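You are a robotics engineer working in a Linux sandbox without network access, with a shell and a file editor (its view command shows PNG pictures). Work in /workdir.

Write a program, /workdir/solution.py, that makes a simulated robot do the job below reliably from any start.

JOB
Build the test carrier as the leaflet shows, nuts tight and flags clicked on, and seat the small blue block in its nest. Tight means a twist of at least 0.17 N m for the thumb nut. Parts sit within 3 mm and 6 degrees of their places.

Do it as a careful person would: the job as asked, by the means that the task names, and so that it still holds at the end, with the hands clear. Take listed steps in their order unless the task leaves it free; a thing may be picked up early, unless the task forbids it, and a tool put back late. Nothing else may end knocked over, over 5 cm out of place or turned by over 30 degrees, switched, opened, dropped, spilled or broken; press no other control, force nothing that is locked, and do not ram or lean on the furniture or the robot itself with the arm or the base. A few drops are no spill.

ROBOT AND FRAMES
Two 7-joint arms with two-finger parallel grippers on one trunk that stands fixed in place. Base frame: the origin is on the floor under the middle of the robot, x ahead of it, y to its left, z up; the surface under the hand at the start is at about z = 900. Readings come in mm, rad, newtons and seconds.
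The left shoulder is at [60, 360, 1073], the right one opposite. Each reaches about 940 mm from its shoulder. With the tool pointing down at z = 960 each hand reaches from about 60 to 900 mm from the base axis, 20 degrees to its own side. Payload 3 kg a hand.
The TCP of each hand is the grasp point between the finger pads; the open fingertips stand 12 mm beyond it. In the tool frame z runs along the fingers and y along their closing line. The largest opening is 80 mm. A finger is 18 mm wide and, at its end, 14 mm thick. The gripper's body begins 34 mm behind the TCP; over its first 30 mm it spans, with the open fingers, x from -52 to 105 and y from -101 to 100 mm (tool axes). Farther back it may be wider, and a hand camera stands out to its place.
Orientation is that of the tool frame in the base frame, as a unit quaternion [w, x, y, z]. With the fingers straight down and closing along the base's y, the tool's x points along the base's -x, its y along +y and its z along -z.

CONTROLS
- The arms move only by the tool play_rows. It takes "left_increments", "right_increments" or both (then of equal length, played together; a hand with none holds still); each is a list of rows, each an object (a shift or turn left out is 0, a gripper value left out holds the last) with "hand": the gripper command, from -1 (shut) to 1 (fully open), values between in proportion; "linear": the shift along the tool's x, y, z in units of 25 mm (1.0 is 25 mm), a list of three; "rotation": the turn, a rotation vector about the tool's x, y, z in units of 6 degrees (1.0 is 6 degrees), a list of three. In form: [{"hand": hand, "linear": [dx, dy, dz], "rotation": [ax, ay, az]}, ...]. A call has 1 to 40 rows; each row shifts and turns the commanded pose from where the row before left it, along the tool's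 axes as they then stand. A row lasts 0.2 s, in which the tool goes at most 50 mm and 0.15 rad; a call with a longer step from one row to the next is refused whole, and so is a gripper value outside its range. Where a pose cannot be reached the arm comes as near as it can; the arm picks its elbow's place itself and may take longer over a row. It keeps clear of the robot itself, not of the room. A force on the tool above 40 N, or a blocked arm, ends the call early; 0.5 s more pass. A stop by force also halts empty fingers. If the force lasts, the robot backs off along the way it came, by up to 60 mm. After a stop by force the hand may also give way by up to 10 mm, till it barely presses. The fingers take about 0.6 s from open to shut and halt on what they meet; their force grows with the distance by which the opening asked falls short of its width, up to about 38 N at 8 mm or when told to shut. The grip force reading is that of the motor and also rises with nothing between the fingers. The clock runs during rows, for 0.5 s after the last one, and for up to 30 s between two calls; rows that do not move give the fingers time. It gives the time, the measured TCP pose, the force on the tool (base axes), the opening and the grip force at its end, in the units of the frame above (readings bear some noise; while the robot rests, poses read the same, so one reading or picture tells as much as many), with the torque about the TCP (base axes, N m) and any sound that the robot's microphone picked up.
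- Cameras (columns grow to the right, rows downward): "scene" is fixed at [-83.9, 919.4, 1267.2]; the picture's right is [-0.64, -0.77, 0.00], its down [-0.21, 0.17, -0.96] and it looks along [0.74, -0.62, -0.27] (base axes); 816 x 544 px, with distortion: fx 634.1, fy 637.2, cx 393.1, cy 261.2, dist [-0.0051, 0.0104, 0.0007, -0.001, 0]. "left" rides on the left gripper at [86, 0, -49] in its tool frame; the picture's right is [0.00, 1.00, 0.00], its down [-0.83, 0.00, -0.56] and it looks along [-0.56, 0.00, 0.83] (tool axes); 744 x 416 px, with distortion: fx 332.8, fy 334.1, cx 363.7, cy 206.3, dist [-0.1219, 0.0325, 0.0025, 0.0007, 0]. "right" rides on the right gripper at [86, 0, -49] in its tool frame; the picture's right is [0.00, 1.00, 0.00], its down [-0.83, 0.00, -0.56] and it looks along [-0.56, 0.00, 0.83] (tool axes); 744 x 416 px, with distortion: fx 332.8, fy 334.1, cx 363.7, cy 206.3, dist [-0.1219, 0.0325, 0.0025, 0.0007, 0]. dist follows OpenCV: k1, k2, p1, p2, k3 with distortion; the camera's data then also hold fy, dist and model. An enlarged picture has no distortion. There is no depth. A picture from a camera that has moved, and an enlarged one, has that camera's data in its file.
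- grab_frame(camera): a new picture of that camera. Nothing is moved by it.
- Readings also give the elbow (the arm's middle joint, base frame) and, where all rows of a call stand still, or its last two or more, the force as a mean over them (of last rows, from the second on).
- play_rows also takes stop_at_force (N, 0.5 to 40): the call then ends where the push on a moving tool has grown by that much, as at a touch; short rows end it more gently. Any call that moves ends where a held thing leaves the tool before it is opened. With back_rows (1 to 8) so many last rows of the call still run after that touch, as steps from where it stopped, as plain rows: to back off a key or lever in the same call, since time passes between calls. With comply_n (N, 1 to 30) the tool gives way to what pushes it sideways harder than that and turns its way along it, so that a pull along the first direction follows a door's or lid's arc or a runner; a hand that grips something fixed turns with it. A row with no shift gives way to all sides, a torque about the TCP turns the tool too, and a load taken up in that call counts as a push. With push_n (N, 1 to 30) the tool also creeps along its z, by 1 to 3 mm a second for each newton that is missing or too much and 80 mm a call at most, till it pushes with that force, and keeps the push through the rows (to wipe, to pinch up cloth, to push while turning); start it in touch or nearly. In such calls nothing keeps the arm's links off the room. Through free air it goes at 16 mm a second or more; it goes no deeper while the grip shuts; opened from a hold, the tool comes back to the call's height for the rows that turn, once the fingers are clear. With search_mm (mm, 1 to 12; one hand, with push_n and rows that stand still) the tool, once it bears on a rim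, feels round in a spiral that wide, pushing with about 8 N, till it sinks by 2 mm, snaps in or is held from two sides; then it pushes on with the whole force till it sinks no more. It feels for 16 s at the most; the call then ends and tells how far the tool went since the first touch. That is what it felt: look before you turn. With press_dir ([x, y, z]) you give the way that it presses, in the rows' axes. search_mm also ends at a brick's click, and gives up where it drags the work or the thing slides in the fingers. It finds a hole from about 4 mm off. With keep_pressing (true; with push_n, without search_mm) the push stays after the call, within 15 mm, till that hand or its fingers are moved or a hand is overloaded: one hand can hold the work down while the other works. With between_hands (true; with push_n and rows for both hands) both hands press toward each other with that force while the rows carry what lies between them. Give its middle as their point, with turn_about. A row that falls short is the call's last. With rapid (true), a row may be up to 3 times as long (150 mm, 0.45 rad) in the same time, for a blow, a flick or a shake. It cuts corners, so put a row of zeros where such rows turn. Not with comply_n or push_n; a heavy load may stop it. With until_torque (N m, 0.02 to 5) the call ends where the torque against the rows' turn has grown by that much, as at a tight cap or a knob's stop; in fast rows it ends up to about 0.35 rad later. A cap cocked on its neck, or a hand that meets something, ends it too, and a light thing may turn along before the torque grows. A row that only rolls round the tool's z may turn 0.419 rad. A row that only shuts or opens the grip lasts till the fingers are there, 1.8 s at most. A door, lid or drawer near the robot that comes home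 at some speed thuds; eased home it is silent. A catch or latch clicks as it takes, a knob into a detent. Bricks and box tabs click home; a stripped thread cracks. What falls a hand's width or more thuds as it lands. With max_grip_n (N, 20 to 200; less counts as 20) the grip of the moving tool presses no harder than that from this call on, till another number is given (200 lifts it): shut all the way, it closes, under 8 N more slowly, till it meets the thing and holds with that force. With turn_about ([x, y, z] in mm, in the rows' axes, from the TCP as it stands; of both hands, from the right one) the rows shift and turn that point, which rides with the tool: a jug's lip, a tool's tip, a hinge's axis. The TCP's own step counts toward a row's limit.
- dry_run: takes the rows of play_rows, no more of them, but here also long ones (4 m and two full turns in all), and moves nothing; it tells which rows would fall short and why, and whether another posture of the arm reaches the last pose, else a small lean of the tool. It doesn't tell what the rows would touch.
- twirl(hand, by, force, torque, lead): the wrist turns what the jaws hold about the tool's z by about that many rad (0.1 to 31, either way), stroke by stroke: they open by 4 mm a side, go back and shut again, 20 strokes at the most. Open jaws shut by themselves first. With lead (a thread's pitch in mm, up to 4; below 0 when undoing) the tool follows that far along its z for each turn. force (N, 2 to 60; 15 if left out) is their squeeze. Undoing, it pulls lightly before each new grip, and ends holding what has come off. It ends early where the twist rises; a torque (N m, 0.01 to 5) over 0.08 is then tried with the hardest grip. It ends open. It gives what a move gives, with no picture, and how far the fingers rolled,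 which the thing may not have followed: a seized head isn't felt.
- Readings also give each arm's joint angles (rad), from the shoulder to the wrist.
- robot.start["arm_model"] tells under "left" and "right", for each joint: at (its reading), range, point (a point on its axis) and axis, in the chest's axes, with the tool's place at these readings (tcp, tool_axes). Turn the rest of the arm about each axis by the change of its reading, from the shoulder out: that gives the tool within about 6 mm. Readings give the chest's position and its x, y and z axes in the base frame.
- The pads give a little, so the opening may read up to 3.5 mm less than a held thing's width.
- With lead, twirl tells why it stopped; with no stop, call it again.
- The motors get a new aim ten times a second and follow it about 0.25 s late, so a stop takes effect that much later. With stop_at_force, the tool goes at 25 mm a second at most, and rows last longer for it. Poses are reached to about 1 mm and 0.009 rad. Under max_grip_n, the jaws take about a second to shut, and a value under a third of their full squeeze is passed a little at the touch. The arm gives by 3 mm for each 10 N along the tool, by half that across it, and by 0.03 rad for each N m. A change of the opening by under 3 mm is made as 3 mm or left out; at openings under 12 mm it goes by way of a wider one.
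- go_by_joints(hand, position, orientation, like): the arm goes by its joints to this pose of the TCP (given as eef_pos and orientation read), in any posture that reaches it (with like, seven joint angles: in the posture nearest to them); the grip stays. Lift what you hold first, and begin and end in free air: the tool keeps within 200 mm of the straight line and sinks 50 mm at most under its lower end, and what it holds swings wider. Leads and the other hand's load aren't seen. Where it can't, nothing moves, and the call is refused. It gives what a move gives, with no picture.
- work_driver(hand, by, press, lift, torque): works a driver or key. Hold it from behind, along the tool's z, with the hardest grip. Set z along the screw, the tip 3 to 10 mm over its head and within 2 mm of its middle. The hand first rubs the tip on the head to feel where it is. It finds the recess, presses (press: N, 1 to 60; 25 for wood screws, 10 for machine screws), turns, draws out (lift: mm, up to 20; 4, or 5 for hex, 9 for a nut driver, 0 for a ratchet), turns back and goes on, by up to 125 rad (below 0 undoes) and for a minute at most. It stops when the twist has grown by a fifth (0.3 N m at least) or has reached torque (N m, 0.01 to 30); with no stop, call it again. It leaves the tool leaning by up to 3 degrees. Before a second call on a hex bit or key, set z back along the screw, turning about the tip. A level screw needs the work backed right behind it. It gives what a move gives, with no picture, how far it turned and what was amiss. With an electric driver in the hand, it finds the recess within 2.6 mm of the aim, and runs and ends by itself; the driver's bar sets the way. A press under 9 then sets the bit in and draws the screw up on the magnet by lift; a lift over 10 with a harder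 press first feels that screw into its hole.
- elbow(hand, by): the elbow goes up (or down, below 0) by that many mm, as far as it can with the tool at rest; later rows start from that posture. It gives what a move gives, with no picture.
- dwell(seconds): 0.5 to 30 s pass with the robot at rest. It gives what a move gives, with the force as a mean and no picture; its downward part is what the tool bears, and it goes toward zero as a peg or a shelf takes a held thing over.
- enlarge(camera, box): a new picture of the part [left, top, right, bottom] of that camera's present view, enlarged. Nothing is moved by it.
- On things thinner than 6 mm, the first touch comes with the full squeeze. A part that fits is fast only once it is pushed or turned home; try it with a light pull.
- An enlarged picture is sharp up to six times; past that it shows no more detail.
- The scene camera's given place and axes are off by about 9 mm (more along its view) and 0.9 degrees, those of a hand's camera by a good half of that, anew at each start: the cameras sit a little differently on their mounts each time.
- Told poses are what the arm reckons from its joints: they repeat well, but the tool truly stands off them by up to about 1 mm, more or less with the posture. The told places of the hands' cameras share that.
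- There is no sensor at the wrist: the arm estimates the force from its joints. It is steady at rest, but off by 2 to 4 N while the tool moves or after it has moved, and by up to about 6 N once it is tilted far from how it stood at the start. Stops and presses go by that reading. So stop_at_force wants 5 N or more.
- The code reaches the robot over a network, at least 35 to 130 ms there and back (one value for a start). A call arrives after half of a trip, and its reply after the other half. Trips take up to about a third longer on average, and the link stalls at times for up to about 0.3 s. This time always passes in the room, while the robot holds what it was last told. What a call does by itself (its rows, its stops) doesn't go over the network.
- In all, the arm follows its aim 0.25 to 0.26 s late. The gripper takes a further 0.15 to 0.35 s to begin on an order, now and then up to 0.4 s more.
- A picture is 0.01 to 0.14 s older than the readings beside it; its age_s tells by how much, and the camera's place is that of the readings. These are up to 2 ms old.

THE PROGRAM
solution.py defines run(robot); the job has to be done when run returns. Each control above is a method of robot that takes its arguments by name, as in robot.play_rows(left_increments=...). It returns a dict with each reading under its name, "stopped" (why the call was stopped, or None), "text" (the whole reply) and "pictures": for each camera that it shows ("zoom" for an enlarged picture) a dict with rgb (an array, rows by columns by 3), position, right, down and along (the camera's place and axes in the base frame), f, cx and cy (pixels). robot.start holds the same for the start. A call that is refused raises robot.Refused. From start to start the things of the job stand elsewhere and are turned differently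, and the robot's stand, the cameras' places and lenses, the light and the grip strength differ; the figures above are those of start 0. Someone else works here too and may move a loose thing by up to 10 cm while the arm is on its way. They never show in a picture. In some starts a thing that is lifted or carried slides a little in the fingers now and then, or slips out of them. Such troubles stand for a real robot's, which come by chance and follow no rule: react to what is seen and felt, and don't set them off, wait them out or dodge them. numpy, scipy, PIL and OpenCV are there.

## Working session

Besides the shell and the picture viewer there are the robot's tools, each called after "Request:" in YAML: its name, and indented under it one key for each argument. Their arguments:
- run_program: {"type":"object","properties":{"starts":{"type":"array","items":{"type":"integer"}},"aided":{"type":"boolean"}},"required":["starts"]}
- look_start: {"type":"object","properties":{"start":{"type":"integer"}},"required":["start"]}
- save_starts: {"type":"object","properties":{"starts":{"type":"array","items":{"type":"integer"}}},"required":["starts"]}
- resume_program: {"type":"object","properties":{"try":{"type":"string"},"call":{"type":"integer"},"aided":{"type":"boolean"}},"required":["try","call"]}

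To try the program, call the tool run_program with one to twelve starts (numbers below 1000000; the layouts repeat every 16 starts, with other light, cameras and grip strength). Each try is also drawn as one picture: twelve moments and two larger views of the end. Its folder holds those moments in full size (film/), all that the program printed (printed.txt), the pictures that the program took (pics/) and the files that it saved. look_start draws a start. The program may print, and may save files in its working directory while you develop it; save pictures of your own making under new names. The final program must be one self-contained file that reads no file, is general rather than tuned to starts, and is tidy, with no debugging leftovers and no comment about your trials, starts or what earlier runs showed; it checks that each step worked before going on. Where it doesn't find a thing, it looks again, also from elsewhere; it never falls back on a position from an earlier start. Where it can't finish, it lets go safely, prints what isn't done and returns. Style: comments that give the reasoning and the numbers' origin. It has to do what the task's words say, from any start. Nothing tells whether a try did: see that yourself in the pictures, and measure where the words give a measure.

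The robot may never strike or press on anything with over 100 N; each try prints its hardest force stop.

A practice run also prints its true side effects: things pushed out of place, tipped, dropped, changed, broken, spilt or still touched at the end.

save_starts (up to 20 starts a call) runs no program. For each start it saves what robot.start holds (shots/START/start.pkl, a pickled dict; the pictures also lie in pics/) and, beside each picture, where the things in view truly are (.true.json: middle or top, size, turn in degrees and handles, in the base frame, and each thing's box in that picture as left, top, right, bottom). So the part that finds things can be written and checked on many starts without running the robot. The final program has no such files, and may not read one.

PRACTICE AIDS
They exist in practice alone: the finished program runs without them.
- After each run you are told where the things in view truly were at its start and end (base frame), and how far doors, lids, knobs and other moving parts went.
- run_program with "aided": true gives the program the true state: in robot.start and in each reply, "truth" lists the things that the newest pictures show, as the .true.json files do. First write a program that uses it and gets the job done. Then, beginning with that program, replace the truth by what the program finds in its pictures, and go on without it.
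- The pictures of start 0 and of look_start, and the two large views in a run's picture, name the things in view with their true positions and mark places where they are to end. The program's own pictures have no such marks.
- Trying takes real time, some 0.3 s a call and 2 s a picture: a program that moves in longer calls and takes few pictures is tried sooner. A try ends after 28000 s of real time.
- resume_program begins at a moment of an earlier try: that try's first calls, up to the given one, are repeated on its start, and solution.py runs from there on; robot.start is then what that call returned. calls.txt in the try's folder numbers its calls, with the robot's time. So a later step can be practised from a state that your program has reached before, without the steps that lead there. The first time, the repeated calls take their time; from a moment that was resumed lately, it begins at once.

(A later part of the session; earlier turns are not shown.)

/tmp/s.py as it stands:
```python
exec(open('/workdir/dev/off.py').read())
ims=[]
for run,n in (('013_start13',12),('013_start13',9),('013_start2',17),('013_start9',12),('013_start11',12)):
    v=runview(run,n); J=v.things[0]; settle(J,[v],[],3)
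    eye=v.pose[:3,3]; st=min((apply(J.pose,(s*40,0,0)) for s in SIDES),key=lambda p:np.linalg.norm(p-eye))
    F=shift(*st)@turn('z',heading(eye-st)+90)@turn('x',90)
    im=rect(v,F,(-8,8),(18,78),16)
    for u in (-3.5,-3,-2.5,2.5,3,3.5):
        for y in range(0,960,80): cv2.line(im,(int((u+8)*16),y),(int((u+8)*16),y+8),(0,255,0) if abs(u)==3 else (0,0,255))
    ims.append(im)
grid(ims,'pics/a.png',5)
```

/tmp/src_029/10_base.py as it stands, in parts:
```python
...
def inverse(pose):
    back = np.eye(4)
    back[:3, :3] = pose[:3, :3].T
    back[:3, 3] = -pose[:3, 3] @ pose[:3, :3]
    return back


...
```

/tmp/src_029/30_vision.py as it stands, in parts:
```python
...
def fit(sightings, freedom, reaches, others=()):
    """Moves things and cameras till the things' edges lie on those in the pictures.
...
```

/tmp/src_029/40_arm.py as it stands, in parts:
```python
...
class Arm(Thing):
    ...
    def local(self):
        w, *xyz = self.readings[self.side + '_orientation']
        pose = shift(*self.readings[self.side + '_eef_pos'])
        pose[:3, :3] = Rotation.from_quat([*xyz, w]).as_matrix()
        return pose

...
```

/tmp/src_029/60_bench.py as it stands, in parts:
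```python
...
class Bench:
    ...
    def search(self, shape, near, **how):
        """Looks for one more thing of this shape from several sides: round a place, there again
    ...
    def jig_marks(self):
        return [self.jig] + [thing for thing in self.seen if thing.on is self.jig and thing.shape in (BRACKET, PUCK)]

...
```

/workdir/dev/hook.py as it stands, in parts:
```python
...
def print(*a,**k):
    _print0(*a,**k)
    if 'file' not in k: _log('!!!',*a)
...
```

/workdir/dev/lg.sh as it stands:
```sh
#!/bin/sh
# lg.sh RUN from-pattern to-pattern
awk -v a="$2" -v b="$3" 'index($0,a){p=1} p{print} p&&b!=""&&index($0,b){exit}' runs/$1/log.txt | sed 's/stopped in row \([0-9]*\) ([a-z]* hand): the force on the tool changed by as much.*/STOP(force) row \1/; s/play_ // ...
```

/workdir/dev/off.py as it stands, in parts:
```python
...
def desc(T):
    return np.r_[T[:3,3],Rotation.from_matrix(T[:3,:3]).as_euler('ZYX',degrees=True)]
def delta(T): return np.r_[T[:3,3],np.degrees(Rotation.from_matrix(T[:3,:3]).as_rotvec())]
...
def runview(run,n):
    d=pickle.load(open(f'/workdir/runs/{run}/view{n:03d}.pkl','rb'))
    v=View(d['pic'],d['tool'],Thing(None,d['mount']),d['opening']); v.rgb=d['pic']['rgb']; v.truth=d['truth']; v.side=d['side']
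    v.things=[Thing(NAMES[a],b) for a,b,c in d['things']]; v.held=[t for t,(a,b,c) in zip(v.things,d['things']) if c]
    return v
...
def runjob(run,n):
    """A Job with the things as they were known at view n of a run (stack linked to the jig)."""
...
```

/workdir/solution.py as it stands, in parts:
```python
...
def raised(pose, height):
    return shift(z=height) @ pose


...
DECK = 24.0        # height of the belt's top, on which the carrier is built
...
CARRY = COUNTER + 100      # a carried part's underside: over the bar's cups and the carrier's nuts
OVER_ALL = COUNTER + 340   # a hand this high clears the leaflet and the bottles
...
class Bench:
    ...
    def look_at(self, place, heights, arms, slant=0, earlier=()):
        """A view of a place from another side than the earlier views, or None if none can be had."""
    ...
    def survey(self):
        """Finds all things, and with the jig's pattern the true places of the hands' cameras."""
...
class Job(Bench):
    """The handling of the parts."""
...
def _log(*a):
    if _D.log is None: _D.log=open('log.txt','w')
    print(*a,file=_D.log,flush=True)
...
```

View /workdir/runs/029_start1020/o013.jpg

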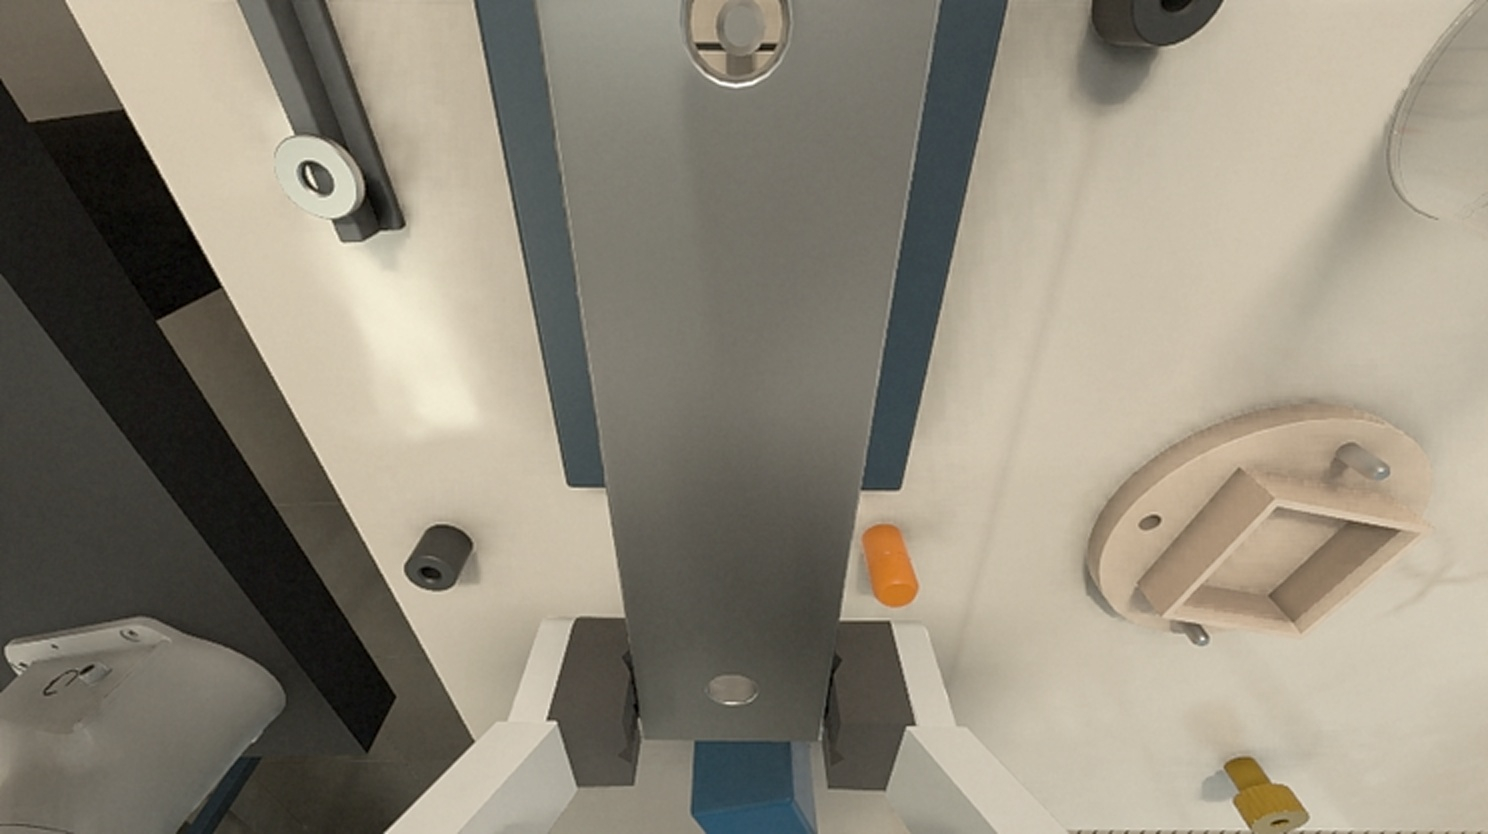

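```bash
cd /workdir; tail -30 runs/029_start1020/log.txt | cut -c1-230; cat runs/029_start1020/printed.txt; cat dev/off.py
```

```text
  #109 t320 l play_ n11 [ 417.1 -213.2 1110.9   58.    -0.1   -0.2] F [-0.4, -0.4, -2.1] w 27.4 J [1.0, 0.4, 0.1] sw 6 (3s) 
  #110 look 49 left
    recheck v47 block 1.0;
  #111 t323 l play_ n6 [ 558.3 -192.8 1109.9   63.1  -19.8   -0.1] F [0.1, -1.6, -0.4] w 27.4 J [0.9, 0.4, -0.0] sw 1 (3s) 
  #112 look 50 left
  #113 t328 l play_ n21 [ 336.6  520.  1248.4   15.2   -0.3    0.2] F [-0.2, -0.6, -4.1] w 27.4 J [0.3, -0.9, -0.5] sw 178 (6s) 
  #114 t333 r play_ n18 hand80 [ 741.4 -310.1 1108.8   25.9   19.9    0.4] F [-0.8, -1.1, 0.8] w 80.0 J [0.3, 0.5, -0.2] sw 7 (4s) 
  #115 look 51 right
  #116 t336 r play_ n13 hand80 [ 750.3 -311.8 1110.9  101.    20.    -0.1] F [-2.1, -0.5, -0.5] w 80.0 J [0.1, 0.3, 0.0] sw 5 (3s) 
  #117 look 52 right
    recheck v50 thumb nut MISSING; thumb nut 1.7;
  #118 t348 r play_ n20 hand80 [ 566.4  291.6 1108.2  -51.9  -20.1   -0.4] F [-0.8, -1.8, -0.2] w 80.0 J [0.9, 0.8, 0.0] sw 2 (10s) 
  #119 look 53 right
  #120 t363 r play_ n24 hand80 [ 339.4 -520.2 1249.9  -15.3    0.3    0.1] F [-0.3, -0.1, -2.1] w 80.0 J [0.2, -0.8, -0.4] sw 154 (13s) 
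  #121 t368 l play_ n21 [ 734.1  480.7 1240.3  -70.    20.1   -0.2] F [-0.1, -0.4, -1.3] w 27.4 J [0.5, 0.5, -0.9] sw 54 (8s) 
  #122 look 54 left
  #123 t372 l play_ n20 [ 532.3  553.4 1109.5   -7.8  -20.3    0.2] F [-0.3, -1.6, -1.5] w 27.4 J [0.5, -0.4, -0.9] sw 104 (6s) 
  #124 look 55 left
    recheck v53 leaflet MISSING; spirit measure 1.0;
  #125 t380 l play_ n22 [ 669.2  -67.3 1109.1    5.1  -20.     0.1] F [0.2, 0.1, -1.6] w 27.4 J [0.9, 0.5, -0.4] sw 42 (7s) 
  #126 look 56 left
  #127 t383 l play_ n13 [ 500.2 -277.1 1110.   100.2  -20.1    0.1] F [0.5, -0.4, -3.1] w 27.4 J [1.5, 0.8, -0.7] sw 59 (4s) 
  #128 look 57 left
  #129 t389 l play_ n23 [ 337.2  519.7 1249.7   15.3    0.    -0.2] F [-0.7, -1.0, -1.3] w 27.4 J [1.0, -1.3, -0.7] sw 363 (6s) 
  #130 t393 r play_ n16 hand80 [ 714.2 -283.2 1110.8    8.2   19.6    0. ] F [0.7, -1.2, -0.4] w 80.0 J [0.5, 0.5, -0.5] sw 34 (4s) 
  #131 look 58 right
    recheck v56 thumb nut MISSING; thumb nut MISSING;
!!! Stopped: the jig is nowhere to be seen. Not done: bracket, spacer, spacer, puck, washer, washer, thumb nut, thumb nut, flag, flag, block.
  #132 t412 r play_ n16 hand80 [ 340.2 -519.9 1251.6  -15.4   -0.1   -0.2] F [-0.2, -0.5, -0.3] w 80.0 J [0.2, -0.8, -0.5] sw 160 (19s) 
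END [803 real, 137 cpu]
Setback: the jig is not where it was.
Stopped: the jig is nowhere to be seen. Not done: bracket, spacer, spacer, puck, washer, washer, thumb nut, thumb nut, flag, flag, block.
import sys,glob,pickle,json,time,os
import numpy as np, cv2
np.set_printoptions(precision=2,suppress=True,linewidth=200)
for f in sorted(glob.glob('/workdir/src/*.py')): exec(compile(open(f).read(),f,'exec'))
def qpose(p,q):
    T=shift(*p); T[:3,:3]=Rotation.from_quat([*q[1:],q[0]]).as_matrix(); return T
def pinhole(p):
    if 'dist' not in p: return p
    K=np.array([[p['f'],0,p['cx']],[0,p['fy'],p['cy']],[0,0,1]]); N=K.copy(); N[1,1]=p['f']
    return dict(rgb=cv2.undistort(p['rgb'],K,np.array(p['dist']),None,N),f=p['f'],cx=p['cx'],cy=p['cy'])
def mkview(s,cams):
    h=s['hand']; r=s['read']; p=pinhole(s['pic'])
    v=View(p,qpose(r[h+'_eef_pos'],r[h+'_orientation']),cams[h],r[h+'_width']); v.rgb=p['rgb']; v.tag=s['tag']; v.hand=h
    return v
def cams(): return {h:Thing(None,nominal_mount()) for h in ('left','right')}
def load(path,c=None):
    c=c or cams(); return [mkview(s,c) for s in pickle.load(open(path,'rb'))],c
def survey(n): return load(glob.glob(f'/workdir/runs/01[12]_start{n}/shots.pkl')[0])
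def cal0():
    x=np.load('/workdir/dev/cal0_tool.npy'); a=np.arctan2(.5615,.8275)
    A0=np.array([[0,1,0],[-np.cos(a),0,-np.sin(a)],[-np.sin(a),0,np.cos(a)]])
    T=shift(*(np.array([85.6,0,-48.5])+x[4:7])); T[:3,:3]=(Rotation.from_rotvec(x[7:10]).as_matrix()@A0).T; return T
SH={'belt jig':'JIG','belt bracket':'BRACKET','carrier puck':'PUCK','spacer':'SPACER','washer':'WASHER','small block':'BLOCK','thumb nut':'NUT','sensor flag':'FLAG'}
def truth(n):
    T={}
    for c in ('scene','left','right'):
        for t in json.load(open(f'/workdir/shots/{n%16}/pics/000_{c}.true.json'))['things']: T[(t['name'],tuple(t['centre']))]=t
    out=[]
    for t in T.values():
        if t['name'] in SH:
            s=globals()[SH[t['name']]]; out.append(Thing(s,shift(*t['centre'][:2],COUNTER+(REST if s in(BRACKET,WASHER) else 0))@turn('z',t['yaw'])))
    return out
def draw(v,things,others=(),z=1,gamma=0.7,crop=None):
    im=(255*(v.rgb[...,::-1]/255.)**gamma).astype(np.uint8)
    im=cv2.resize(im,None,fx=z,fy=z,interpolation=cv2.INTER_CUBIC)
    for t in things:
        P=v.visible_edges(t,others)[0] if t is not v.fingers else apply(t.pose,t.shape.edges[:,:3])
        if len(P):
            for u in v.project(P)[0]: cv2.circle(im,(int((u[0]+.5)*z*16-8),int((u[1]+.5)*z*16-8)),16,(0,255,0),-1,cv2.LINE_AA,4)
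    return im
def desc(T):
    return np.r_[T[:3,3],Rotation.from_matrix(T[:3,:3]).as_euler('ZYX',degrees=True)]
def delta(T): return np.r_[T[:3,3],np.degrees(Rotation.from_matrix(T[:3,:3]).as_rotvec())]
def grid(ims,out,cols=2):
    h=max(i.shape[0] for i in ims); w=max(i.shape[1] for i in ims)
    M=np.zeros(((len(ims)+cols-1)//cols*h,cols*w,3),np.uint8)
    for k,i in enumerate(ims): M[k//cols*h:k//cols*h+i.shape[0],k%cols*w:k%cols*w+i.shape[1]]=i
    cv2.imwrite(out,M)
NAMES={s.name:s for s in (JIG,REST_BAR,RAIL,BRACKET,SPACER,PUCK,WASHER,NUT,FLAG,BLOCK,CUP,MEASURE,LEAFLET,BOTTLES)}
def runview(run,n):
    d=pickle.load(open(f'/workdir/runs/{run}/view{n:03d}.pkl','rb'))
    v=View(d['pic'],d['tool'],Thing(None,d['mount']),d['opening']); v.rgb=d['pic']['rgb']; v.truth=d['truth']; v.side=d['side']
    v.things=[Thing(NAMES[a],b) for a,b,c in d['things']]; v.held=[t for t,(a,b,c) in zip(v.things,d['things']) if c]
    return v
def rect(v,F,u,w,k=1.5):
    a,b=np.meshgrid(np.arange(u[0],u[1],1/k),np.arange(w[1],w[0],-1/k))
    uv=v.project(apply(F,np.c_[a.ravel(),b.ravel(),0*a.ravel()]))[0].astype(np.float32).reshape(*a.shape,2)
    return cv2.remap(v.rgb[...,::-1].copy(),uv[...,0],uv[...,1],cv2.INTER_CUBIC)
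class FakeRobot:
    def __init__(s,n): s.start=pickle.load(open(f'/workdir/shots/{n%16}/start.pkl','rb'))
def runjob(run,n):
    """A Job with the things as they were known at view n of a run (stack linked to the jig)."""
    v=runview(run,n); job=Job(FakeRobot(int(run.split('start')[1]))); job.seen=v.things; job.jig,=job.all(JIG)
    for t in job.seen:
        if t is not job.jig and t not in v.held and apart(t.pose,job.jig.pose)<45 and t.pose[2,3]>920: t.put(t.pose,job.jig)
    if job.arms[0].side!=v.side: job.arms.reverse()
    a=job.arms[0]; a.camera=v.camera; r=a.readings; r[a.side+'_eef_pos']=v.tool[:3,3]; q=Rotation.from_matrix(v.tool[:3,:3]).as_quat(); r[a.side+'_orientation']=[q[3],*q[:3]]; a.aim=a.pose
    for t in v.held: t.put(t.pose,a)
    return job,v
def top(things,out,x=(330,830),y=(-330,430),k=1.6,extra=()):
    im=np.full((int((x[1]-x[0])*k),int((y[1]-y[0])*k),3),255,np.uint8)
    for t in list(things)+list(extra):
        P=t.points(); P=P[np.argsort(P[:,2])]
        for p in P:
            c=cv2.applyColorMap(np.uint8([[np.clip((p[2]-900)*2.5,0,255)]]),cv2.COLORMAP_JET)[0,0]
            cv2.circle(im,(int((y[1]-p[1])*k),int((x[1]-p[0])*k)),1,[int(q) for q in c],-1)
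    if out: cv2.imwrite(out,im)
    return im
def crop(v,things,centre,r_mm=45,size=440,others=None):
    c,d=v.project(np.array([centre],float)); c=c[0]; r=r_mm*v.lens[0,0]/d[0]; z=size/(2*r); x0,y0=c[0]-r,c[1]-r
    im=cv2.warpAffine((255*(v.rgb[...,::-1]/255.)**0.7).astype(np.uint8),np.float32([[z,0,-x0*z],[0,z,-y0*z]]),(size,size),flags=cv2.INTER_CUBIC)
    for t,col in zip(things,((0,255,0),(0,0,255),(255,0,255),(255,255,0))*5):
        P=v.visible_edges(t,others or [])[0]
        if len(P):
            for u in v.project(P)[0]: cv2.circle(im,(int((u[0]-x0)*z),int((u[1]-y0)*z)),1,col,-1)
    return im
```

```bash
cd /workdir; grep -n "" runs/029_start1023/log.txt | awk -F: '/> pick block/{p=1} p' | cut -c1-260 | head -90
```

```text
582:> pick block [1471 real, 83 cpu]
583:> choose_grasp block [1471 real, 83 cpu]
584:    grasp right yaw 0 bends [  0   0 -12   0   0   0   0] room 18.0 cost 5.1
585:  #385 t850 r play_ n17 hand60 [ 770.2  -60.8 1044.1    0.6  -12.     0.1] F [2.1, 0.5, -0.5] w 60.0 J [0.5, 0.7, -0.2] sw 20 (3s) 
586:  #386 look 86 right
587:    recheck v86 jig 1.0; cup 1.5; block 2.4; ERR [-0.4 -1.1  0.2] yaw 0.7 truetilt 0
588:  #387 t852 r play_ n3 hand60 [ 769.   -62.5 1044.2    1.2  -11.9    0.2] F [1.9, -0.8, 0.6] w 60.0 J [0.5, 0.7, -0.2] sw 20 (1s) 
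589:  #388 t856 r play_ n18 stop10 [768.6 -61.5 960.5   1.1 -11.9   0.2] F [1.9, 0.0, -0.1] w 60.0 J [0.5, 0.7, -0.2] sw 21 (3s) 
590:  #389 look 87 right
591:     fit v87 1.00 block [768.7 -61.2 899.6  68.4   0.   -0. ] ERR [-0.3 -0.2 -0.2] yaw 0.4 truetilt 0;
592:  #390 t857 r play_ n3 [768.7 -63.  960.5   0.8 -11.9   0.2] F [-0.8, 0.7, -0.1] w 60.0 J [0.5, 0.7, -0.2] sw 22 (1s) 
593:  #391 t859 r play_ n4 stop10 [768.7 -63.1 944.5   0.7 -11.9   0.2] F [2.3, 1.0, 0.6] w 60.0 J [0.5, 0.8, -0.2] sw 22 (2s) 
594:  #392 t860 r play_ n1 hand0 [768.4 -63.  944.6   0.8 -11.8  -0.2] F [0.4, 0.5, 0.7] w 44.7 J [0.5, 0.8, -0.2] sw 22 (1s) 
595:  #393 t865 r play_ n22 stop15 [ 768.   -63.  1044.6    0.8  -11.8   -0.2] F [0.9, -0.4, 0.7] w 44.7 J [0.5, 0.7, -0.2] sw 18 (5s) 
596:  #394 look 88 right
597:    hold v88 0.93 moved [-0.49 -0.08  0.54 -0.47  0.4   0.09] [768.3 -61.8 999.8  68.5   0.6   0.3] ERR [ 0.5 -0.7 -1. ] yaw 0.5 truetilt 0
598:> place block [1490 real, 84 cpu]
599:  #395 t868 r play_ n7 [ 624.    27.6 1045.2   -0.3  -12.8   -0.3] F [-0.1, -0.2, -0.6] w 44.7 J [0.7, 0.4, -0.1] sw 13 (2s) 
600:  #396 look 89 right
601:     fit v89 0.88 jig [623.2  29.9 900.   79.7   0.   -0. ] ERR [ 0.2 -1.1  0.5] yaw -0.3 truetilt 0; bracket [623.5  29.5 923.6  80.2   0.   -0. ] ERR [ 0.5 -1.5  0.1] yaw 0.2 truetilt 0; puck [623.3  29.7 944.5  79.3   0.   -0. ] ERR [ 0.3 -1.3  0.5] yaw
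602:    hold v89 1.00 moved [ 0.16  0.03 -0.14 -0.07  0.05  0.03] [ 624.3   29.4 1000.5   79.1   -0.4    0.2] ERR [ 0.3 -0.8 -0.2] yaw 0.1 truetilt 1
603:  #397 t870 r play_ n6 [ 623.6   27.8 1017.9   -0.4  -12.8   -0.3] F [1.4, -1.0, 0.3] w 44.7 J [0.7, 0.4, -0.1] sw 13 (2s) 
604:  #398 t871 r play_ n3 [ 622.6   28.7 1016.    -0.3  -12.5   -0.8] F [2.2, -0.4, -1.3] w 44.7 J [0.7, 0.4, -0.1] sw 14 (1s) 
605:  #399 t872 r play_ n5 stop6 [ 622.5   28.7 1009.    -0.3  -12.5   -0.8] F [1.1, -0.1, -1.6] w 44.7 J [0.7, 0.4, -0.1] sw 13 (2s) 
606:  #400 t874 r play_ n4 [ 622.4   28.8 1007.    -0.3  -12.5   -0.8] F [0.6, 1.3, -3.1] w 44.7 J [0.7, 0.4, -0.1] sw 13 (2s) 
607:  #401 look 90 right
608:    hold v90 0.86 moved [-0.18 -0.01  0.02  0.01  0.26 -0.23] [623.   30.2 962.3  79.4   0.2  -0.3] ERR [-0.1 -0.7 -0.4] yaw 0.4 truetilt 1
609:  #402 t876 r play_ n4 stop10 [622.6  28.6 998.3  -0.3 -12.5  -0.8] F [0.9, -1.4, 1.5] w 44.7 J [0.7, 0.4, -0.1] sw 14 (4s) 
610:  #403 t877 r play_ n1 hand54 [622.6  28.6 998.3  -0.3 -12.5  -0.8] F [0.9, -1.0, 2.1] w 54.7 J [0.7, 0.4, -0.1] sw 14 (2s) 
611:  #404 t879 r play_ n5 [ 622.5   28.6 1044.6   -0.3  -12.5   -0.8] F [1.7, -1.0, 1.0] w 54.7 J [0.7, 0.4, -0.1] sw 12 (1s) 
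612:> inspect block [1509 real, 85 cpu]
613:  #405 look 91 right
614:     fit v91 0.92 jig [623.1  29.5 900.1  79.6   0.   -0. ] ERR [ 0.1 -1.5  0.6] yaw -0.4 truetilt 0; bracket [623.3  29.1 923.7  80.1   0.   -0. ] ERR [ 0.3 -1.9  0.2] yaw 0.1 truetilt 0; puck [623.1  29.3 944.6  79.2   0.   -0. ] ERR [ 0.1 -1.7  0.6] yaw
615:     fit v91 0.96 block [623.2  29.8 953.3  79.4   0.5  -0.6] ERR [ 0.  -1.  -0.5] yaw 0.4 truetilt 0;
616:  #406 t881 r play_ n8 hand80 [ 618.3   42.8 1089.9   24.2   20.2    0.2] F [0.9, -2.5, -1.0] w 79.8 J [0.8, 0.6, -0.1] sw 6 (1s) 
617:  #407 look 92 right
618:> inspect thumb nut [1513 real, 85 cpu]
619:  #408 look 93 right
620:     fit v93 0.96 jig [623.4  28.9 900.6  79.6   0.   -0. ] ERR [ 0.4 -2.1  1.1] yaw -0.4 truetilt 0; bracket [623.6  28.5 924.2  80.    0.   -0. ] ERR [ 0.6 -2.5  0.7] yaw 0.0 truetilt 0; puck [623.3  28.8 945.2  79.3   0.   -0. ] ERR [ 0.3 -2.2  1.2] yaw
621:     fit v93 0.91 thumb nut [630.5  68.2 957.   19.6   0.3   0.1] ERR [ 0.6 -1.8  0.5] yaw -0.0 truetilt 0;
622:> inspect thumb nut [1514 real, 85 cpu]
623:  #409 look 94 right
624:     fit v94 0.95 jig [623.4  28.8 900.5  79.6   0.   -0. ] ERR [ 0.4 -2.2  1. ] yaw -0.4 truetilt 0; bracket [623.6  28.4 924.2  79.9   0.   -0. ] ERR [ 0.6 -2.6  0.7] yaw -0.1 truetilt 0; puck [623.3  28.8 945.2  79.2   0.   -0. ] ERR [ 0.3 -2.2  1.2] ya
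625:     fit v94 0.83 thumb nut [616.5 -10.1 958.6   4.6   0.   -0.8] ERR [ 0.5 -0.9  2.1] yaw -0.0 truetilt 0;
626:  #410 t883 r play_ n4 hand80 [ 613.5   -5.1 1110.2   27.4   20.     0. ] F [-0.1, -1.8, -1.2] w 79.8 J [0.8, 0.4, -0.1] sw 6 (1s) 
627:  #411 look 95 right
628:  #412 t886 r play_ n13 hand80 [ 610.6  -12.4 1110.5  102.9   19.9   -0.1] F [2.4, -2.8, 0.2] w 79.8 J [0.6, 0.1, -0.0] sw 4 (2s) 
629:  #413 look 96 right
630:  #414 t893 r play_ n33 hand80 [ 621.4  -11.8 1109.7 -106.6   20.    -0.1] F [1.0, -0.4, -1.5] w 79.8 J [0.8, 0.5, -0.4] sw 37 (4s) 
631:  #415 look 97 right
632:> relocate_jig [1525 real, 85 cpu]
633:> search [1525 real, 85 cpu]
634:  #416 t895 r play_ n4 hand80 [ 616.8   34.5 1109.8 -110.6   19.9   -0.1] F [0.7, 0.8, -0.2] w 79.8 J [0.8, 0.6, -0.4] sw 33 (1s) 
635:  #417 look 98 right
636:  #418 t900 r play_ n24 hand80 [ 623.8   19.4 1109.4   26.1   19.8   -0.1] F [1.1, -1.4, 0.5] w 79.8 J [0.8, 0.5, -0.1] sw 6 (3s) 
637:  #419 look 99 right
638:  #420 t904 r play_ n13 hand80 [ 632.5   27.2 1110.7  100.7   20.1   -0.2] F [1.5, 0.7, 1.4] w 79.8 J [0.6, 0.3, -0.0] sw 4 (2s) 
639:  #421 look 100 right
640:    recheck v98 bracket rest MISSING; washer rail MISSING;
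641:  #422 t910 r play_ n4 hand80 [ 613.5   26.9 1040.3  100.2   19.9    0.1] F [2.6, 0.4, 1.0] w 79.8 J [0.6, 0.3, -0.0] sw 5 (3s) 
642:  #423 look 101 right
643:  #424 t912 r play_ n11 hand80 [ 618.1   35.9 1039.8   39.4   20.1   -0.1] F [1.8, -1.7, 1.4] w 79.8 J [0.8, 0.5, -0.1] sw 5 (2s) 
644:  #425 look 102 right
645:  #426 t918 r play_ n24 hand80 [ 631.9   26.  1040.2 -109.    20.2   -0.3] F [-0.6, -1.4, -0.7] w 79.8 J [0.8, 0.6, -0.4] sw 41 (3s) 
646:  #427 look 103 right
647:    recheck v101 bracket rest MISSING; washer rail MISSING;
648:  #428 t927 r play_ n33 hand80 [ 725.   -48.  1110.1   64.5   20.1   -0.3] F [1.3, -1.1, -0.3] w 79.8 J [0.7, 0.5, -0.2] sw 10 (5s) 
649:  #429 look 104 right
650:  #430 t930 r play_ n11 hand80 [ 729.9  -39.2 1110.   124.4   19.8    0.2] F [1.6, -2.2, 1.0] w 79.8 J [0.4, 0.4, 0.1] sw 6 (2s) 
651:  #431 look 105 right
652:  #432 t935 r play_ n22 hand80 [ 694.1  -80.8 1109.9   -8.5    9.9    0.1] F [1.7, -0.5, -0.5] w 79.8 J [0.6, 0.6, -0.3] sw 20 (3s) 
653:  #433 look 106 right
654:    recheck v104 cup 0.8;
655:  #434 t939 r play_ n8 hand80 [ 475.8  -48.2 1109.7   -7.    19.9   -0.1] F [1.1, -0.6, 0.1] w 79.8 J [0.9, 0.1, -0.2] sw 1 (2s) 
656:  #435 look 107 right
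657:  #436 t942 r play_ n11 hand80 [ 485.7  -47.9 1110.    53.7   19.9   -0. ] F [1.2, -2.3, 0.7] w 79.8 J [0.9, -0.1, -0.1] sw 6 (2s) 
658:  #437 look 108 right
659:  #438 t945 r play_ n11 hand80 [ 489.1  -39.5 1110.   113.3   20.3    0.1] F [1.7, 0.6, 1.8] w 79.8 J [1.0, -0.2, -0.3] sw 24 (2s) 
660:  #439 look 109 right
661:    recheck v107 washer rail MISSING;
662:  #440 t952 r play_ n20 hand80 [ 680.8   61.1 1108.8   -4.1   -9.7    0.2] F [-0.2, -0.7, 2.1] w 79.8 J [0.8, 0.6, -0.4] sw 35 (4s) 
663:  #441 look 110 right
664:  #442 t955 r play_ n11 hand80 [ 578.8  164.2 1110.5  -75.5  -10.     0.3] F [1.6, -1.6, 1.1] w 79.8 J [1.2, 0.6, -0.6] sw 53 (2s) 
665:  #443 look 111 right
666:  #444 t960 r play_ n21 hand80 [ 341.  -520.  1250.5  -15.    -0.1   -0.1] F [1.2, -1.0, 0.4] w 79.8 J [0.7, -1.1, -0.6] sw 292 (3s) 
667:  #445 t969 l play_ n40 hand80 [ 765.1  189.9 1110.2 -136.3    9.8    0.1] F [0.2, -0.1, 2.8] w 80.0 J [0.1, 0.4, 0.1] sw 10 (5s) 
668:  #446 t970 l play_ n2 [ 765.   190.  1109.7 -136.2    9.7    0.1] F [0.3, -0.6, 2.7] w 80.0 J [0.1, 0.4, 0.1] sw 10 (1s) 
669:  #447 look 112 left
670:    recheck v110 leaflet MISSING; cup 1.6; spirit measure MISSING; bracket rest 1.3;
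671:  #448 t978 l play_ n18 hand80 [ 487.   201.2 1108.8 -130.1   20.2    0. ] F [1.4, -0.9, 2.1] w 80.0 J [0.2, -0.5, 0.2] sw 27 (4s) 
```

```bash
cd /workdir; grep -A2 "> calibrate" runs/029_start1023/log.txt | cut -c1-250; export OMP_NUM_THREADS=1 OPENBLAS_NUM_THREADS=1; cat > /tmp/b1.py <<'E'
exec(open('/workdir/dev/off.py').read())
run='029_start1023'
job,v=runjob(run,95)
views=[runview(run,n) for n in (95,96,97)]
for w in views: w.camera=v.camera
j0=job.jig.local.copy()
marks=job.jig_marks()
def tryit(views,extra={}):
    before=[t.local for t in marks]; c=v.camera.local
    freedom = {thing: (0.3, 0.3, 0.2, 0, 0, 0.4) for thing in marks} | {job.jig: (3, 3, 0.6, 0, 0, 2)}|extra
    m=fit(list(itertools.product(views, marks)), freedom, (3, 2, 1), job.things)
    print('%.2f'%m,desc(job.jig.pose)[:4],delta(inverse(c)@v.camera.local))
    for t,b in zip(marks,before): t.local=b
    v.camera.local=c
for w in views: tryit([w]); print([t['centre'] for t in w.truth if t['name']=='belt jig'])
tryit(views)
tryit(views,{v.camera:(1,1,1,.5,.5,.5)})
E
python3 /tmp/b1.py
```

```text
> calibrate [18 real, 3 cpu]
    cal 1.00 [624.   32.6 899.9  80.5] ('left', array([ 0.54, -0.93, -3.54, -0.3 ,  0.35,  0.07])) ('right', array([0., 0., 0., 0., 0., 0.]))
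  #12 t19 l play_ n12 hand80 [ 339.2  519.9 1250.2   15.4   -0.     0. ] F [1.4, -0.3, -0.6] w 80.0 J [-0.2, -0.8, -0.2] sw 73 (3s) 
--
> calibrate [34 real, 4 cpu]
    cal 0.86 [624.5  32.5 900.   80.5] ('right', array([-2.01, -0.57, -3.1 , -0.2 ,  0.28, -0.12])) ('left', array([ 0.54, -1.05, -3.46, -0.38,  0.33,  0.06]))
  #21 t34 r play_ n11 hand80 [ 642.7   23.9 1019.  -108.3   20.1   -0.1] F [0.2, 0.6, -1.8] w 80.0 J [0.3, 0.7, 0.3] sw 24 (4s) 
--
> calibrate [44 real, 7 cpu]
     fit v8 0.99 jig [622.7  32.3 899.8  80.3   0.   -0. ] ERR [-0.3  0.3  0.3] yaw 0.3 truetilt 0;
    cal 0.99 [622.7  32.3 899.8  80.3] ('right', array([-1.12, -1.37, -2.8 , -0.65, -0.12,  0.07])) ('left', array([ 0.54, -1.05, -3.46, -0.38,  0.33,  0.06]))
--
> calibrate [53 real, 7 cpu]
     fit v9 1.00 jig [623.3  31.7 900.2  80.5   0.   -0. ] ERR [ 0.3 -0.3  0.7] yaw 0.5 truetilt 0;
    cal 1.00 [623.3  31.7 900.2  80.5] ('left', array([ 0.75, -0.66, -3.56, -0.16,  0.24,  0.11])) ('right', array([-1.12, -1.37, -2.8 , -0.65, -0.12,  0.07]))
0.88 [623.42  28.65 900.61  79.77] [0. 0. 0. 0. 0. 0.]
[[623.0, 31.0, 935.0]]
0.89 [625.23  29.98 900.68  79.75] [0. 0. 0. 0. 0. 0.]
[[623.0, 31.0, 935.0]]
0.95 [621.64  31.59 901.01  79.66] [0. 0. 0. 0. 0. 0.]
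[[623.0, 31.0, 935.0]]
0.51 [624.2   29.09 899.65  78.88] [0. 0. 0. 0. 0. 0.]
0.90 [623.25  30.41 900.81  79.67] [-0.21  0.42  0.89 -0.32 -0.02  0.04]
```

```bash
cd /workdir; for r in runs/029_*; do echo $r; grep "fit v.* jig " $r/log.txt | python3 -c "
import sys,re,numpy as np
E=[]
for l in sys.stdin:
    m=re.search(r'fit v\d+ ([\d.]+) jig \[[^\]]*\] ERR \[([^\]]*)\]',l)
    if m: E.append([float(m.group(1))]+[float(x) for x in m.group(2).split()])
E=np.array(E); print(len(E),'min match',np.sort(E[:,0])[:4],'err rms',np.sqrt((E[:,1:]**2).mean(0)).round(2),'max',np.abs(E[:,1:]).max(0))
"; done
```

```text
runs/029_start1008
37 min match [0.84 0.87 0.88 0.88] err rms [0.33 0.32 0.53] max [0.7 0.7 1.2]
runs/029_start1009
37 min match [0.82 0.84 0.85 0.85] err rms [0.46 0.59 0.81] max [0.8 1.  1.4]
runs/029_start1010
37 min match [0.79 0.8  0.82 0.83] err rms [0.33 0.67 0.73] max [0.6 1.2 1.4]
runs/029_start1011
37 min match [0.8  0.86 0.87 0.87] err rms [0.33 0.42 0.72] max [0.7 0.6 1.3]
runs/029_start1013
37 min match [0.81 0.81 0.81 0.84] err rms [0.46 0.29 0.77] max [1.1 0.7 1.3]
runs/029_start1014
37 min match [0.76 0.77 0.77 0.79] err rms [0.64 0.39 0.84] max [1.1 0.7 1.3]
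runs/029_start1017
37 min match [0.84 0.84 0.84 0.85] err rms [1.1  0.54 0.53] max [2.  0.9 1. ]
runs/029_start1018
37 min match [0.7  0.71 0.81 0.81] err rms [0.49 0.53 0.86] max [0.8 0.9 1.5]
runs/029_start1020
3 min match [0. 1. 1.] err rms [0.33 0.65 0.37] max [0.5 0.8 0.5]
runs/029_start1021
37 min match [0.75 0.79 0.79 0.8 ] err rms [0.67 0.42 0.76] max [1.4 1.  1.4]
runs/029_start1022
37 min match [0.82 0.85 0.86 0.87] err rms [0.43 0.39 0.56] max [1.1 0.8 1.1]
runs/029_start1023
34 min match [0.77 0.8  0.81 0.81] err rms [0.91 0.99 0.46] max [1.6 2.2 1.1]
```

```bash
cd /workdir; W=230 dev/lg.sh 029_start1014 "> pick bracket" "> pick spacer"
```

```text
> pick bracket [84 real, 20 cpu]
> choose_grasp bracket [84 real, 20 cpu]
 grasp left yaw 0 bends [44. 8.8 26. -12.7 0. -3.8 0. ] room 0.6 cost 60.9
 #26 t70 l n22 hand39 [521.3 212.4 1009. -115. 25.5 -14.1] F [1.0, -0.3, 3.0] w 39.1 J [0.2, -0.2, 0.2] sw 12 (16s) 
 #27 look 10 left
 recheck v10 jig 0.5; leaflet MISSING; bracket 0.6; bracket rest 0.0; ERR [0.5 -0.1 0.5] yaw -0.4 tt 0 
 #28 t72 l n3 hand39 [522. 213.2 1009.1 -115.1 25.5 -14.1] F [-0.1, -0.2, 2.7] w 39.1 J [0.2, -0.2, 0.2] sw 12 (1s) 
 #29 t76 l n15 stop10 [521.9 212.9 938.1 -115.1 25.5 -14.1] F [-1.0, 0.8, 2.4] w 39.1 J [0.1, -0.0, 0.2] sw 10 (3s) 
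 #30 look 11 left
 fit v11 0.99 bracket [568.2 213.8 912.7 179.4 0. 0. ] ERR [0.2 -0.2 0.2] yaw -0.6 tt 0;
 #31 t77 l n3 [521.9 212.9 938.3 -115.1 25.5 -14.1] F [-1.0, 0.7, 2.4] w 39.1 J [0.1, -0.0, 0.2] sw 10 (1s) 
 #32 t78 l n4 stop10 [521.8 212.4 923.1 -115. 25.5 -14.1] F [-1.0, 1.2, 4.0] w 39.1 J [0.1, 0.0, 0.2] sw 15 (1s) 
 #33 t80 l n1 hand0 [521.7 212.4 923.3 -114.9 25.4 -14.1] F [-1.6, 1.4, 3.6] w 27.5 J [0.1, 0.0, 0.2] sw 14 (1s) 
 #34 t84 l n19 stop15 [521.9 213.3 1010.4 -115.2 25.4 -14.1] F [-1.2, 0.8, -1.0] w 27.5 J [0.2, -0.2, 0.2] sw 12 (5s) 
 #35 look 12 left
 hold v12 0.97 moved [1.71 -0.61 1.26 -5.3 -0.34 -4.18] [569.6 222.6 1000.4 -170.3 -0. 6.6] ERR [-0.5 -0.1 0.9] yaw -0.3 tt 6
> place bracket [133 real, 28 cpu]
 #36 t88 l n13 [584.2 27.9 1009.6 -38.8 24.3 -21.2] F [-2.0, 0.3, -1.2] w 27.5 J [0.4, 0.6, 0.3] sw 38 (4s) 
 #37 look 13 left
 fit v13 1.00 jig [594.1 75.8 900.1 74.8 0. -0. ] ERR [0.1 -0.2 0.6] yaw -0.2 tt 0;
 hold v13 0.99 moved [0.55 -0.32 -0.11 0.43 -1.19 0.5 ] [594.8 75.7 999.1 -105.4 -1.3 -0.6] ERR [-0.1 -0.3 -0.4] yaw 0.6 tt 1
 #38 t90 l n6 [583.2 26.8 985.7 -38.4 25.4 -20.8] F [-1.3, -0.6, 0.2] w 27.5 J [0.4, 0.6, 0.3] sw 39 (2s) 
 #39 t91 l n3 [583.6 28.3 983.5 -38. 25.8 -20.7] F [-1.1, -0.7, 0.4] w 27.5 J [0.4, 0.6, 0.3] sw 40 (2s) 
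 #40 t92 l n1 stop12 [583.5 28.4 981.3 -38. 25.8 -20.7] F [-0.3, -1.5, -0.1] w 27.5 J [0.4, 0.6, 0.3] sw 40 (1s) 
> ease_past bracket [145 real, 28 cpu]
 #41 t98 l n24 [583.8 28.3 978.8 -38.4 25.8 -21. ] F [-2.7, -1.6, -0.4] w 27.5 J [0.4, 0.6, 0.3] sw 39 (6s) 
 #42 t103 l n24 [584.1 27.7 976.3 -38.2 26. -20.9] F [-2.1, 0.0, -0.4] w 27.5 J [0.4, 0.6, 0.3] sw 39 (7s) 
 #43 t104 l n4 [583.7 27.6 974.6 -38.3 25.9 -20.9] F [-1.7, -1.0, -0.3] w 27.5 J [0.4, 0.6, 0.3] sw 40 (2s) 
 #44 look 14 left
 hold v14 0.95 moved [0.32 -0.06 -0.01 -1.44 -0.33 -0.73] [594.4 75.9 965.3 -105.1 -0.1 1.6] ERR [0.3 -0.1 -1.2] yaw -0.1 tt 1
 #45 t106 l n3 stop12 [583.9 27.3 963.5 -38.9 26. -22.4] F [-1.2, -0.2, 2.3] w 27.5 J [0.4, 0.7, 0.3] sw 40 (1s) 
> ease_past bracket [163 real, 28 cpu]
 #46 t111 l n24 [583.8 27. 961.4 -39.1 25.8 -22.6] F [-4.5, -0.9, -0.8] w 27.2 J [0.4, 0.7, 0.3] sw 40 (6s) 
 #47 t117 l n24 [585.5 25.9 959.6 -38.9 25.9 -22.9] F [1.1, -1.9, 1.0] w 20.7 J [0.4, 0.7, 0.3] sw 40 (8s) 
 #48 t118 l n4 [585.5 25.9 959.5 -39. 25.9 -22.9] F [2.9, -2.8, 4.5] w 20.7 J [0.4, 0.7, 0.3] sw 40 (2s) 
 #49 look 15 left
 hold v15 0.83 moved [1.78 -1.59 -1.59 -12.13 0.39 -5.29] [597.2 74.8 953. -105.9 0.1 13. ] ERR [3.6 -0. 7.5] yaw 0.1 tt 16
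 #50 t120 l n11 stop15 [583.3 25.8 959.8 -39.1 25.6 -22.9] F [-2.2, -0.7, -2.1] w 20.4 J [0.4, 0.7, 0.3] sw 40 (3s) STOP(force) row 4
 #51 t122 l n1 hand29 [583.3 25.8 959.9 -39.1 25.6 -22.9] F [-0.2, 1.2, 0.6] w 29.6 J [0.4, 0.7, 0.3] sw 40 (2s) 
 #52 t124 l n6 [584.3 26.8 1009.8 -39.2 25.6 -22.9] F [-1.6, -0.3, -0.7] w 29.6 J [0.5, 0.6, 0.3] sw 37 (1s) 
!!! Setback: the bracket does not go on.
> relocate bracket [188 real, 29 cpu]
> search [188 real, 29 cpu]
 #53 t126 l n8 hand80 [599.3 75.3 1110.7 -32. 20.1 0.4] F [-1.7, -0.9, 0.4] w 79.9 J [0.3, 0.2, 0.3] sw 22 (2s) 
 #54 look 16 left
 #55 t129 l n11 hand80 [597.3 69.9 1109.9 -91.6 20.2 -0.2] F [-1.4, 0.9, 1.3] w 79.9 J [0.2, 0.0, 0.4] sw 8 (3s) 
 #56 look 17 left
 #57 t134 l n22 hand80 [596.8 79.1 1109.8 42.5 20. -0.3] F [-1.0, -0.3, -1.4] w 79.9 J [0.3, 0.4, 0.2] sw 14 (5s) 
 #58 look 18 left
 recheck v16 jig 2.0; cup 0.4; bracket rest 0.9; puck 0.6; washer rail 1.2; washer 0.8; ERR [1.1 -0.5 0.6] yaw 0.0 tt 0
 #59 t167 l n9 hand80 [352. 199.9 1110.1 43.6 20. -0.1] F [-0.8, -0.8, -0.8] w 79.9 J [0.3, -0.5, 0.2] sw 28 (29s) 
 #60 look 19 left
 #61 t170 l n11 hand80 [349. 198.5 1110. 104.4 19.9 0.1] F [-0.2, -0.4, -0.2] w 79.9 J [0.1, -0.6, 0.2] sw 33 (3s) 
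 #62 look 20 left
 #63 t175 l n22 hand80 [355.5 195.3 1110. -30.9 20. 0.1] F [-1.3, 0.0, 0.6] w 79.9 J [0.6, -0.6, 0.1] sw 34 (5s) 
 #64 look 21 left
 recheck v19 leaflet 0.2;
 #65 t208 l n10 hand80 [596. 57.3 1039.2 -30.5 20. -0.2] F [-2.1, 0.5, 1.8] w 79.9 J [0.5, 0.3, 0.1] sw 14 (19s) 
 #66 look 22 left
 #67 t211 l n11 hand80 [579.7 66. 1040. -90.4 20.3 0. ] F [-0.1, 0.3, 1.6] w 79.9 J [0.4, 0.1, 0.2] sw 9 (2s) 
 #68 look 23 left
 #69 t216 l n22 hand80 [612.5 70.7 1039.7 42.2 20. -0.3] F [-1.9, -0.7, -0.4] w 79.9 J [0.5, 0.5, 0.0] sw 2 (4s) 
 #70 look 24 left
 recheck v22 jig 0.2; cup 0.6; bracket rest 0.6; puck 0.6; washer rail 0.3; washer 0.3; ERR [0.9 -0.6 0.6] yaw -0.0 tt 0
 found bracket [591.9 75.4 924. 72.9 0. -0. ] truth [([591.0, 76.0, 926.0], 73.0, 0)]
> inspect bracket [620 real, 265 cpu]
 #71 look 25 left
 fit v25 1.00 jig [591.7 75.5 900.4 73. 0. -0. ] ERR [0.7 -0.5 0.9] yaw 0.0 tt 0;
 fit v25 0.94 bracket [591.3 75.2 925.1 72.8 0.2 -0.1] ERR [0.3 -0.8 1.6] yaw -0.2 tt 0;
> pick spacer [636 real, 265 cpu]
```

```bash
cd /workdir; cat /tmp/ed.py; cat dev/exp.sh; cat > /tmp/e2.py <<'E'
def run(robot):
    job=Job(robot)
    job.survey()
    place=raised(job.jig.pose,DECK)
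    for arm in list(job.arms):
        for h in (CARRY+20,CARRY+110,OVER_ALL):
            views=[]
            while len(views)<3 and (v:=job.look_at(place,(h,),[arm],0,views)): views.append(v)
            _log('SET',arm.side,h,[v.n for v in views])
E
dev/exp.sh /tmp/e2.py; tail -5 solution.py
```

```text
def sub(f,a,b,n=1):
    s=open(f).read(); assert s.count(a)>=1,(f,a); assert n!=1 or s.count(a)==1,(f,a,s.count(a)); open(f,'w').write(s.replace(a,b))
def span(f,a,b,new):
    s=open(f).read(); i=s.index(a); j=s.index(b,i) if b else len(s); open(f,'w').write(s[:i]+new+s[j:])
S,V,A,P,B,J=('/workdir/src/%s.py'%n for n in ('20_shapes','30_vision','40_arm','50_plan','60_bench','70_job'))
#!/bin/sh
# exp.sh FILE: src + hook + an experiment's run()
cd /workdir; cat src/*.py dev/hook.py $1 > solution.py; python -m py_compile solution.py
    for arm in list(job.arms):
        for h in (CARRY+20,CARRY+110,OVER_ALL):
            views=[]
            while len(views)<3 and (v:=job.look_at(place,(h,),[arm],0,views)): views.append(v)
            _log('SET',arm.side,h,[v.n for v in views])
```

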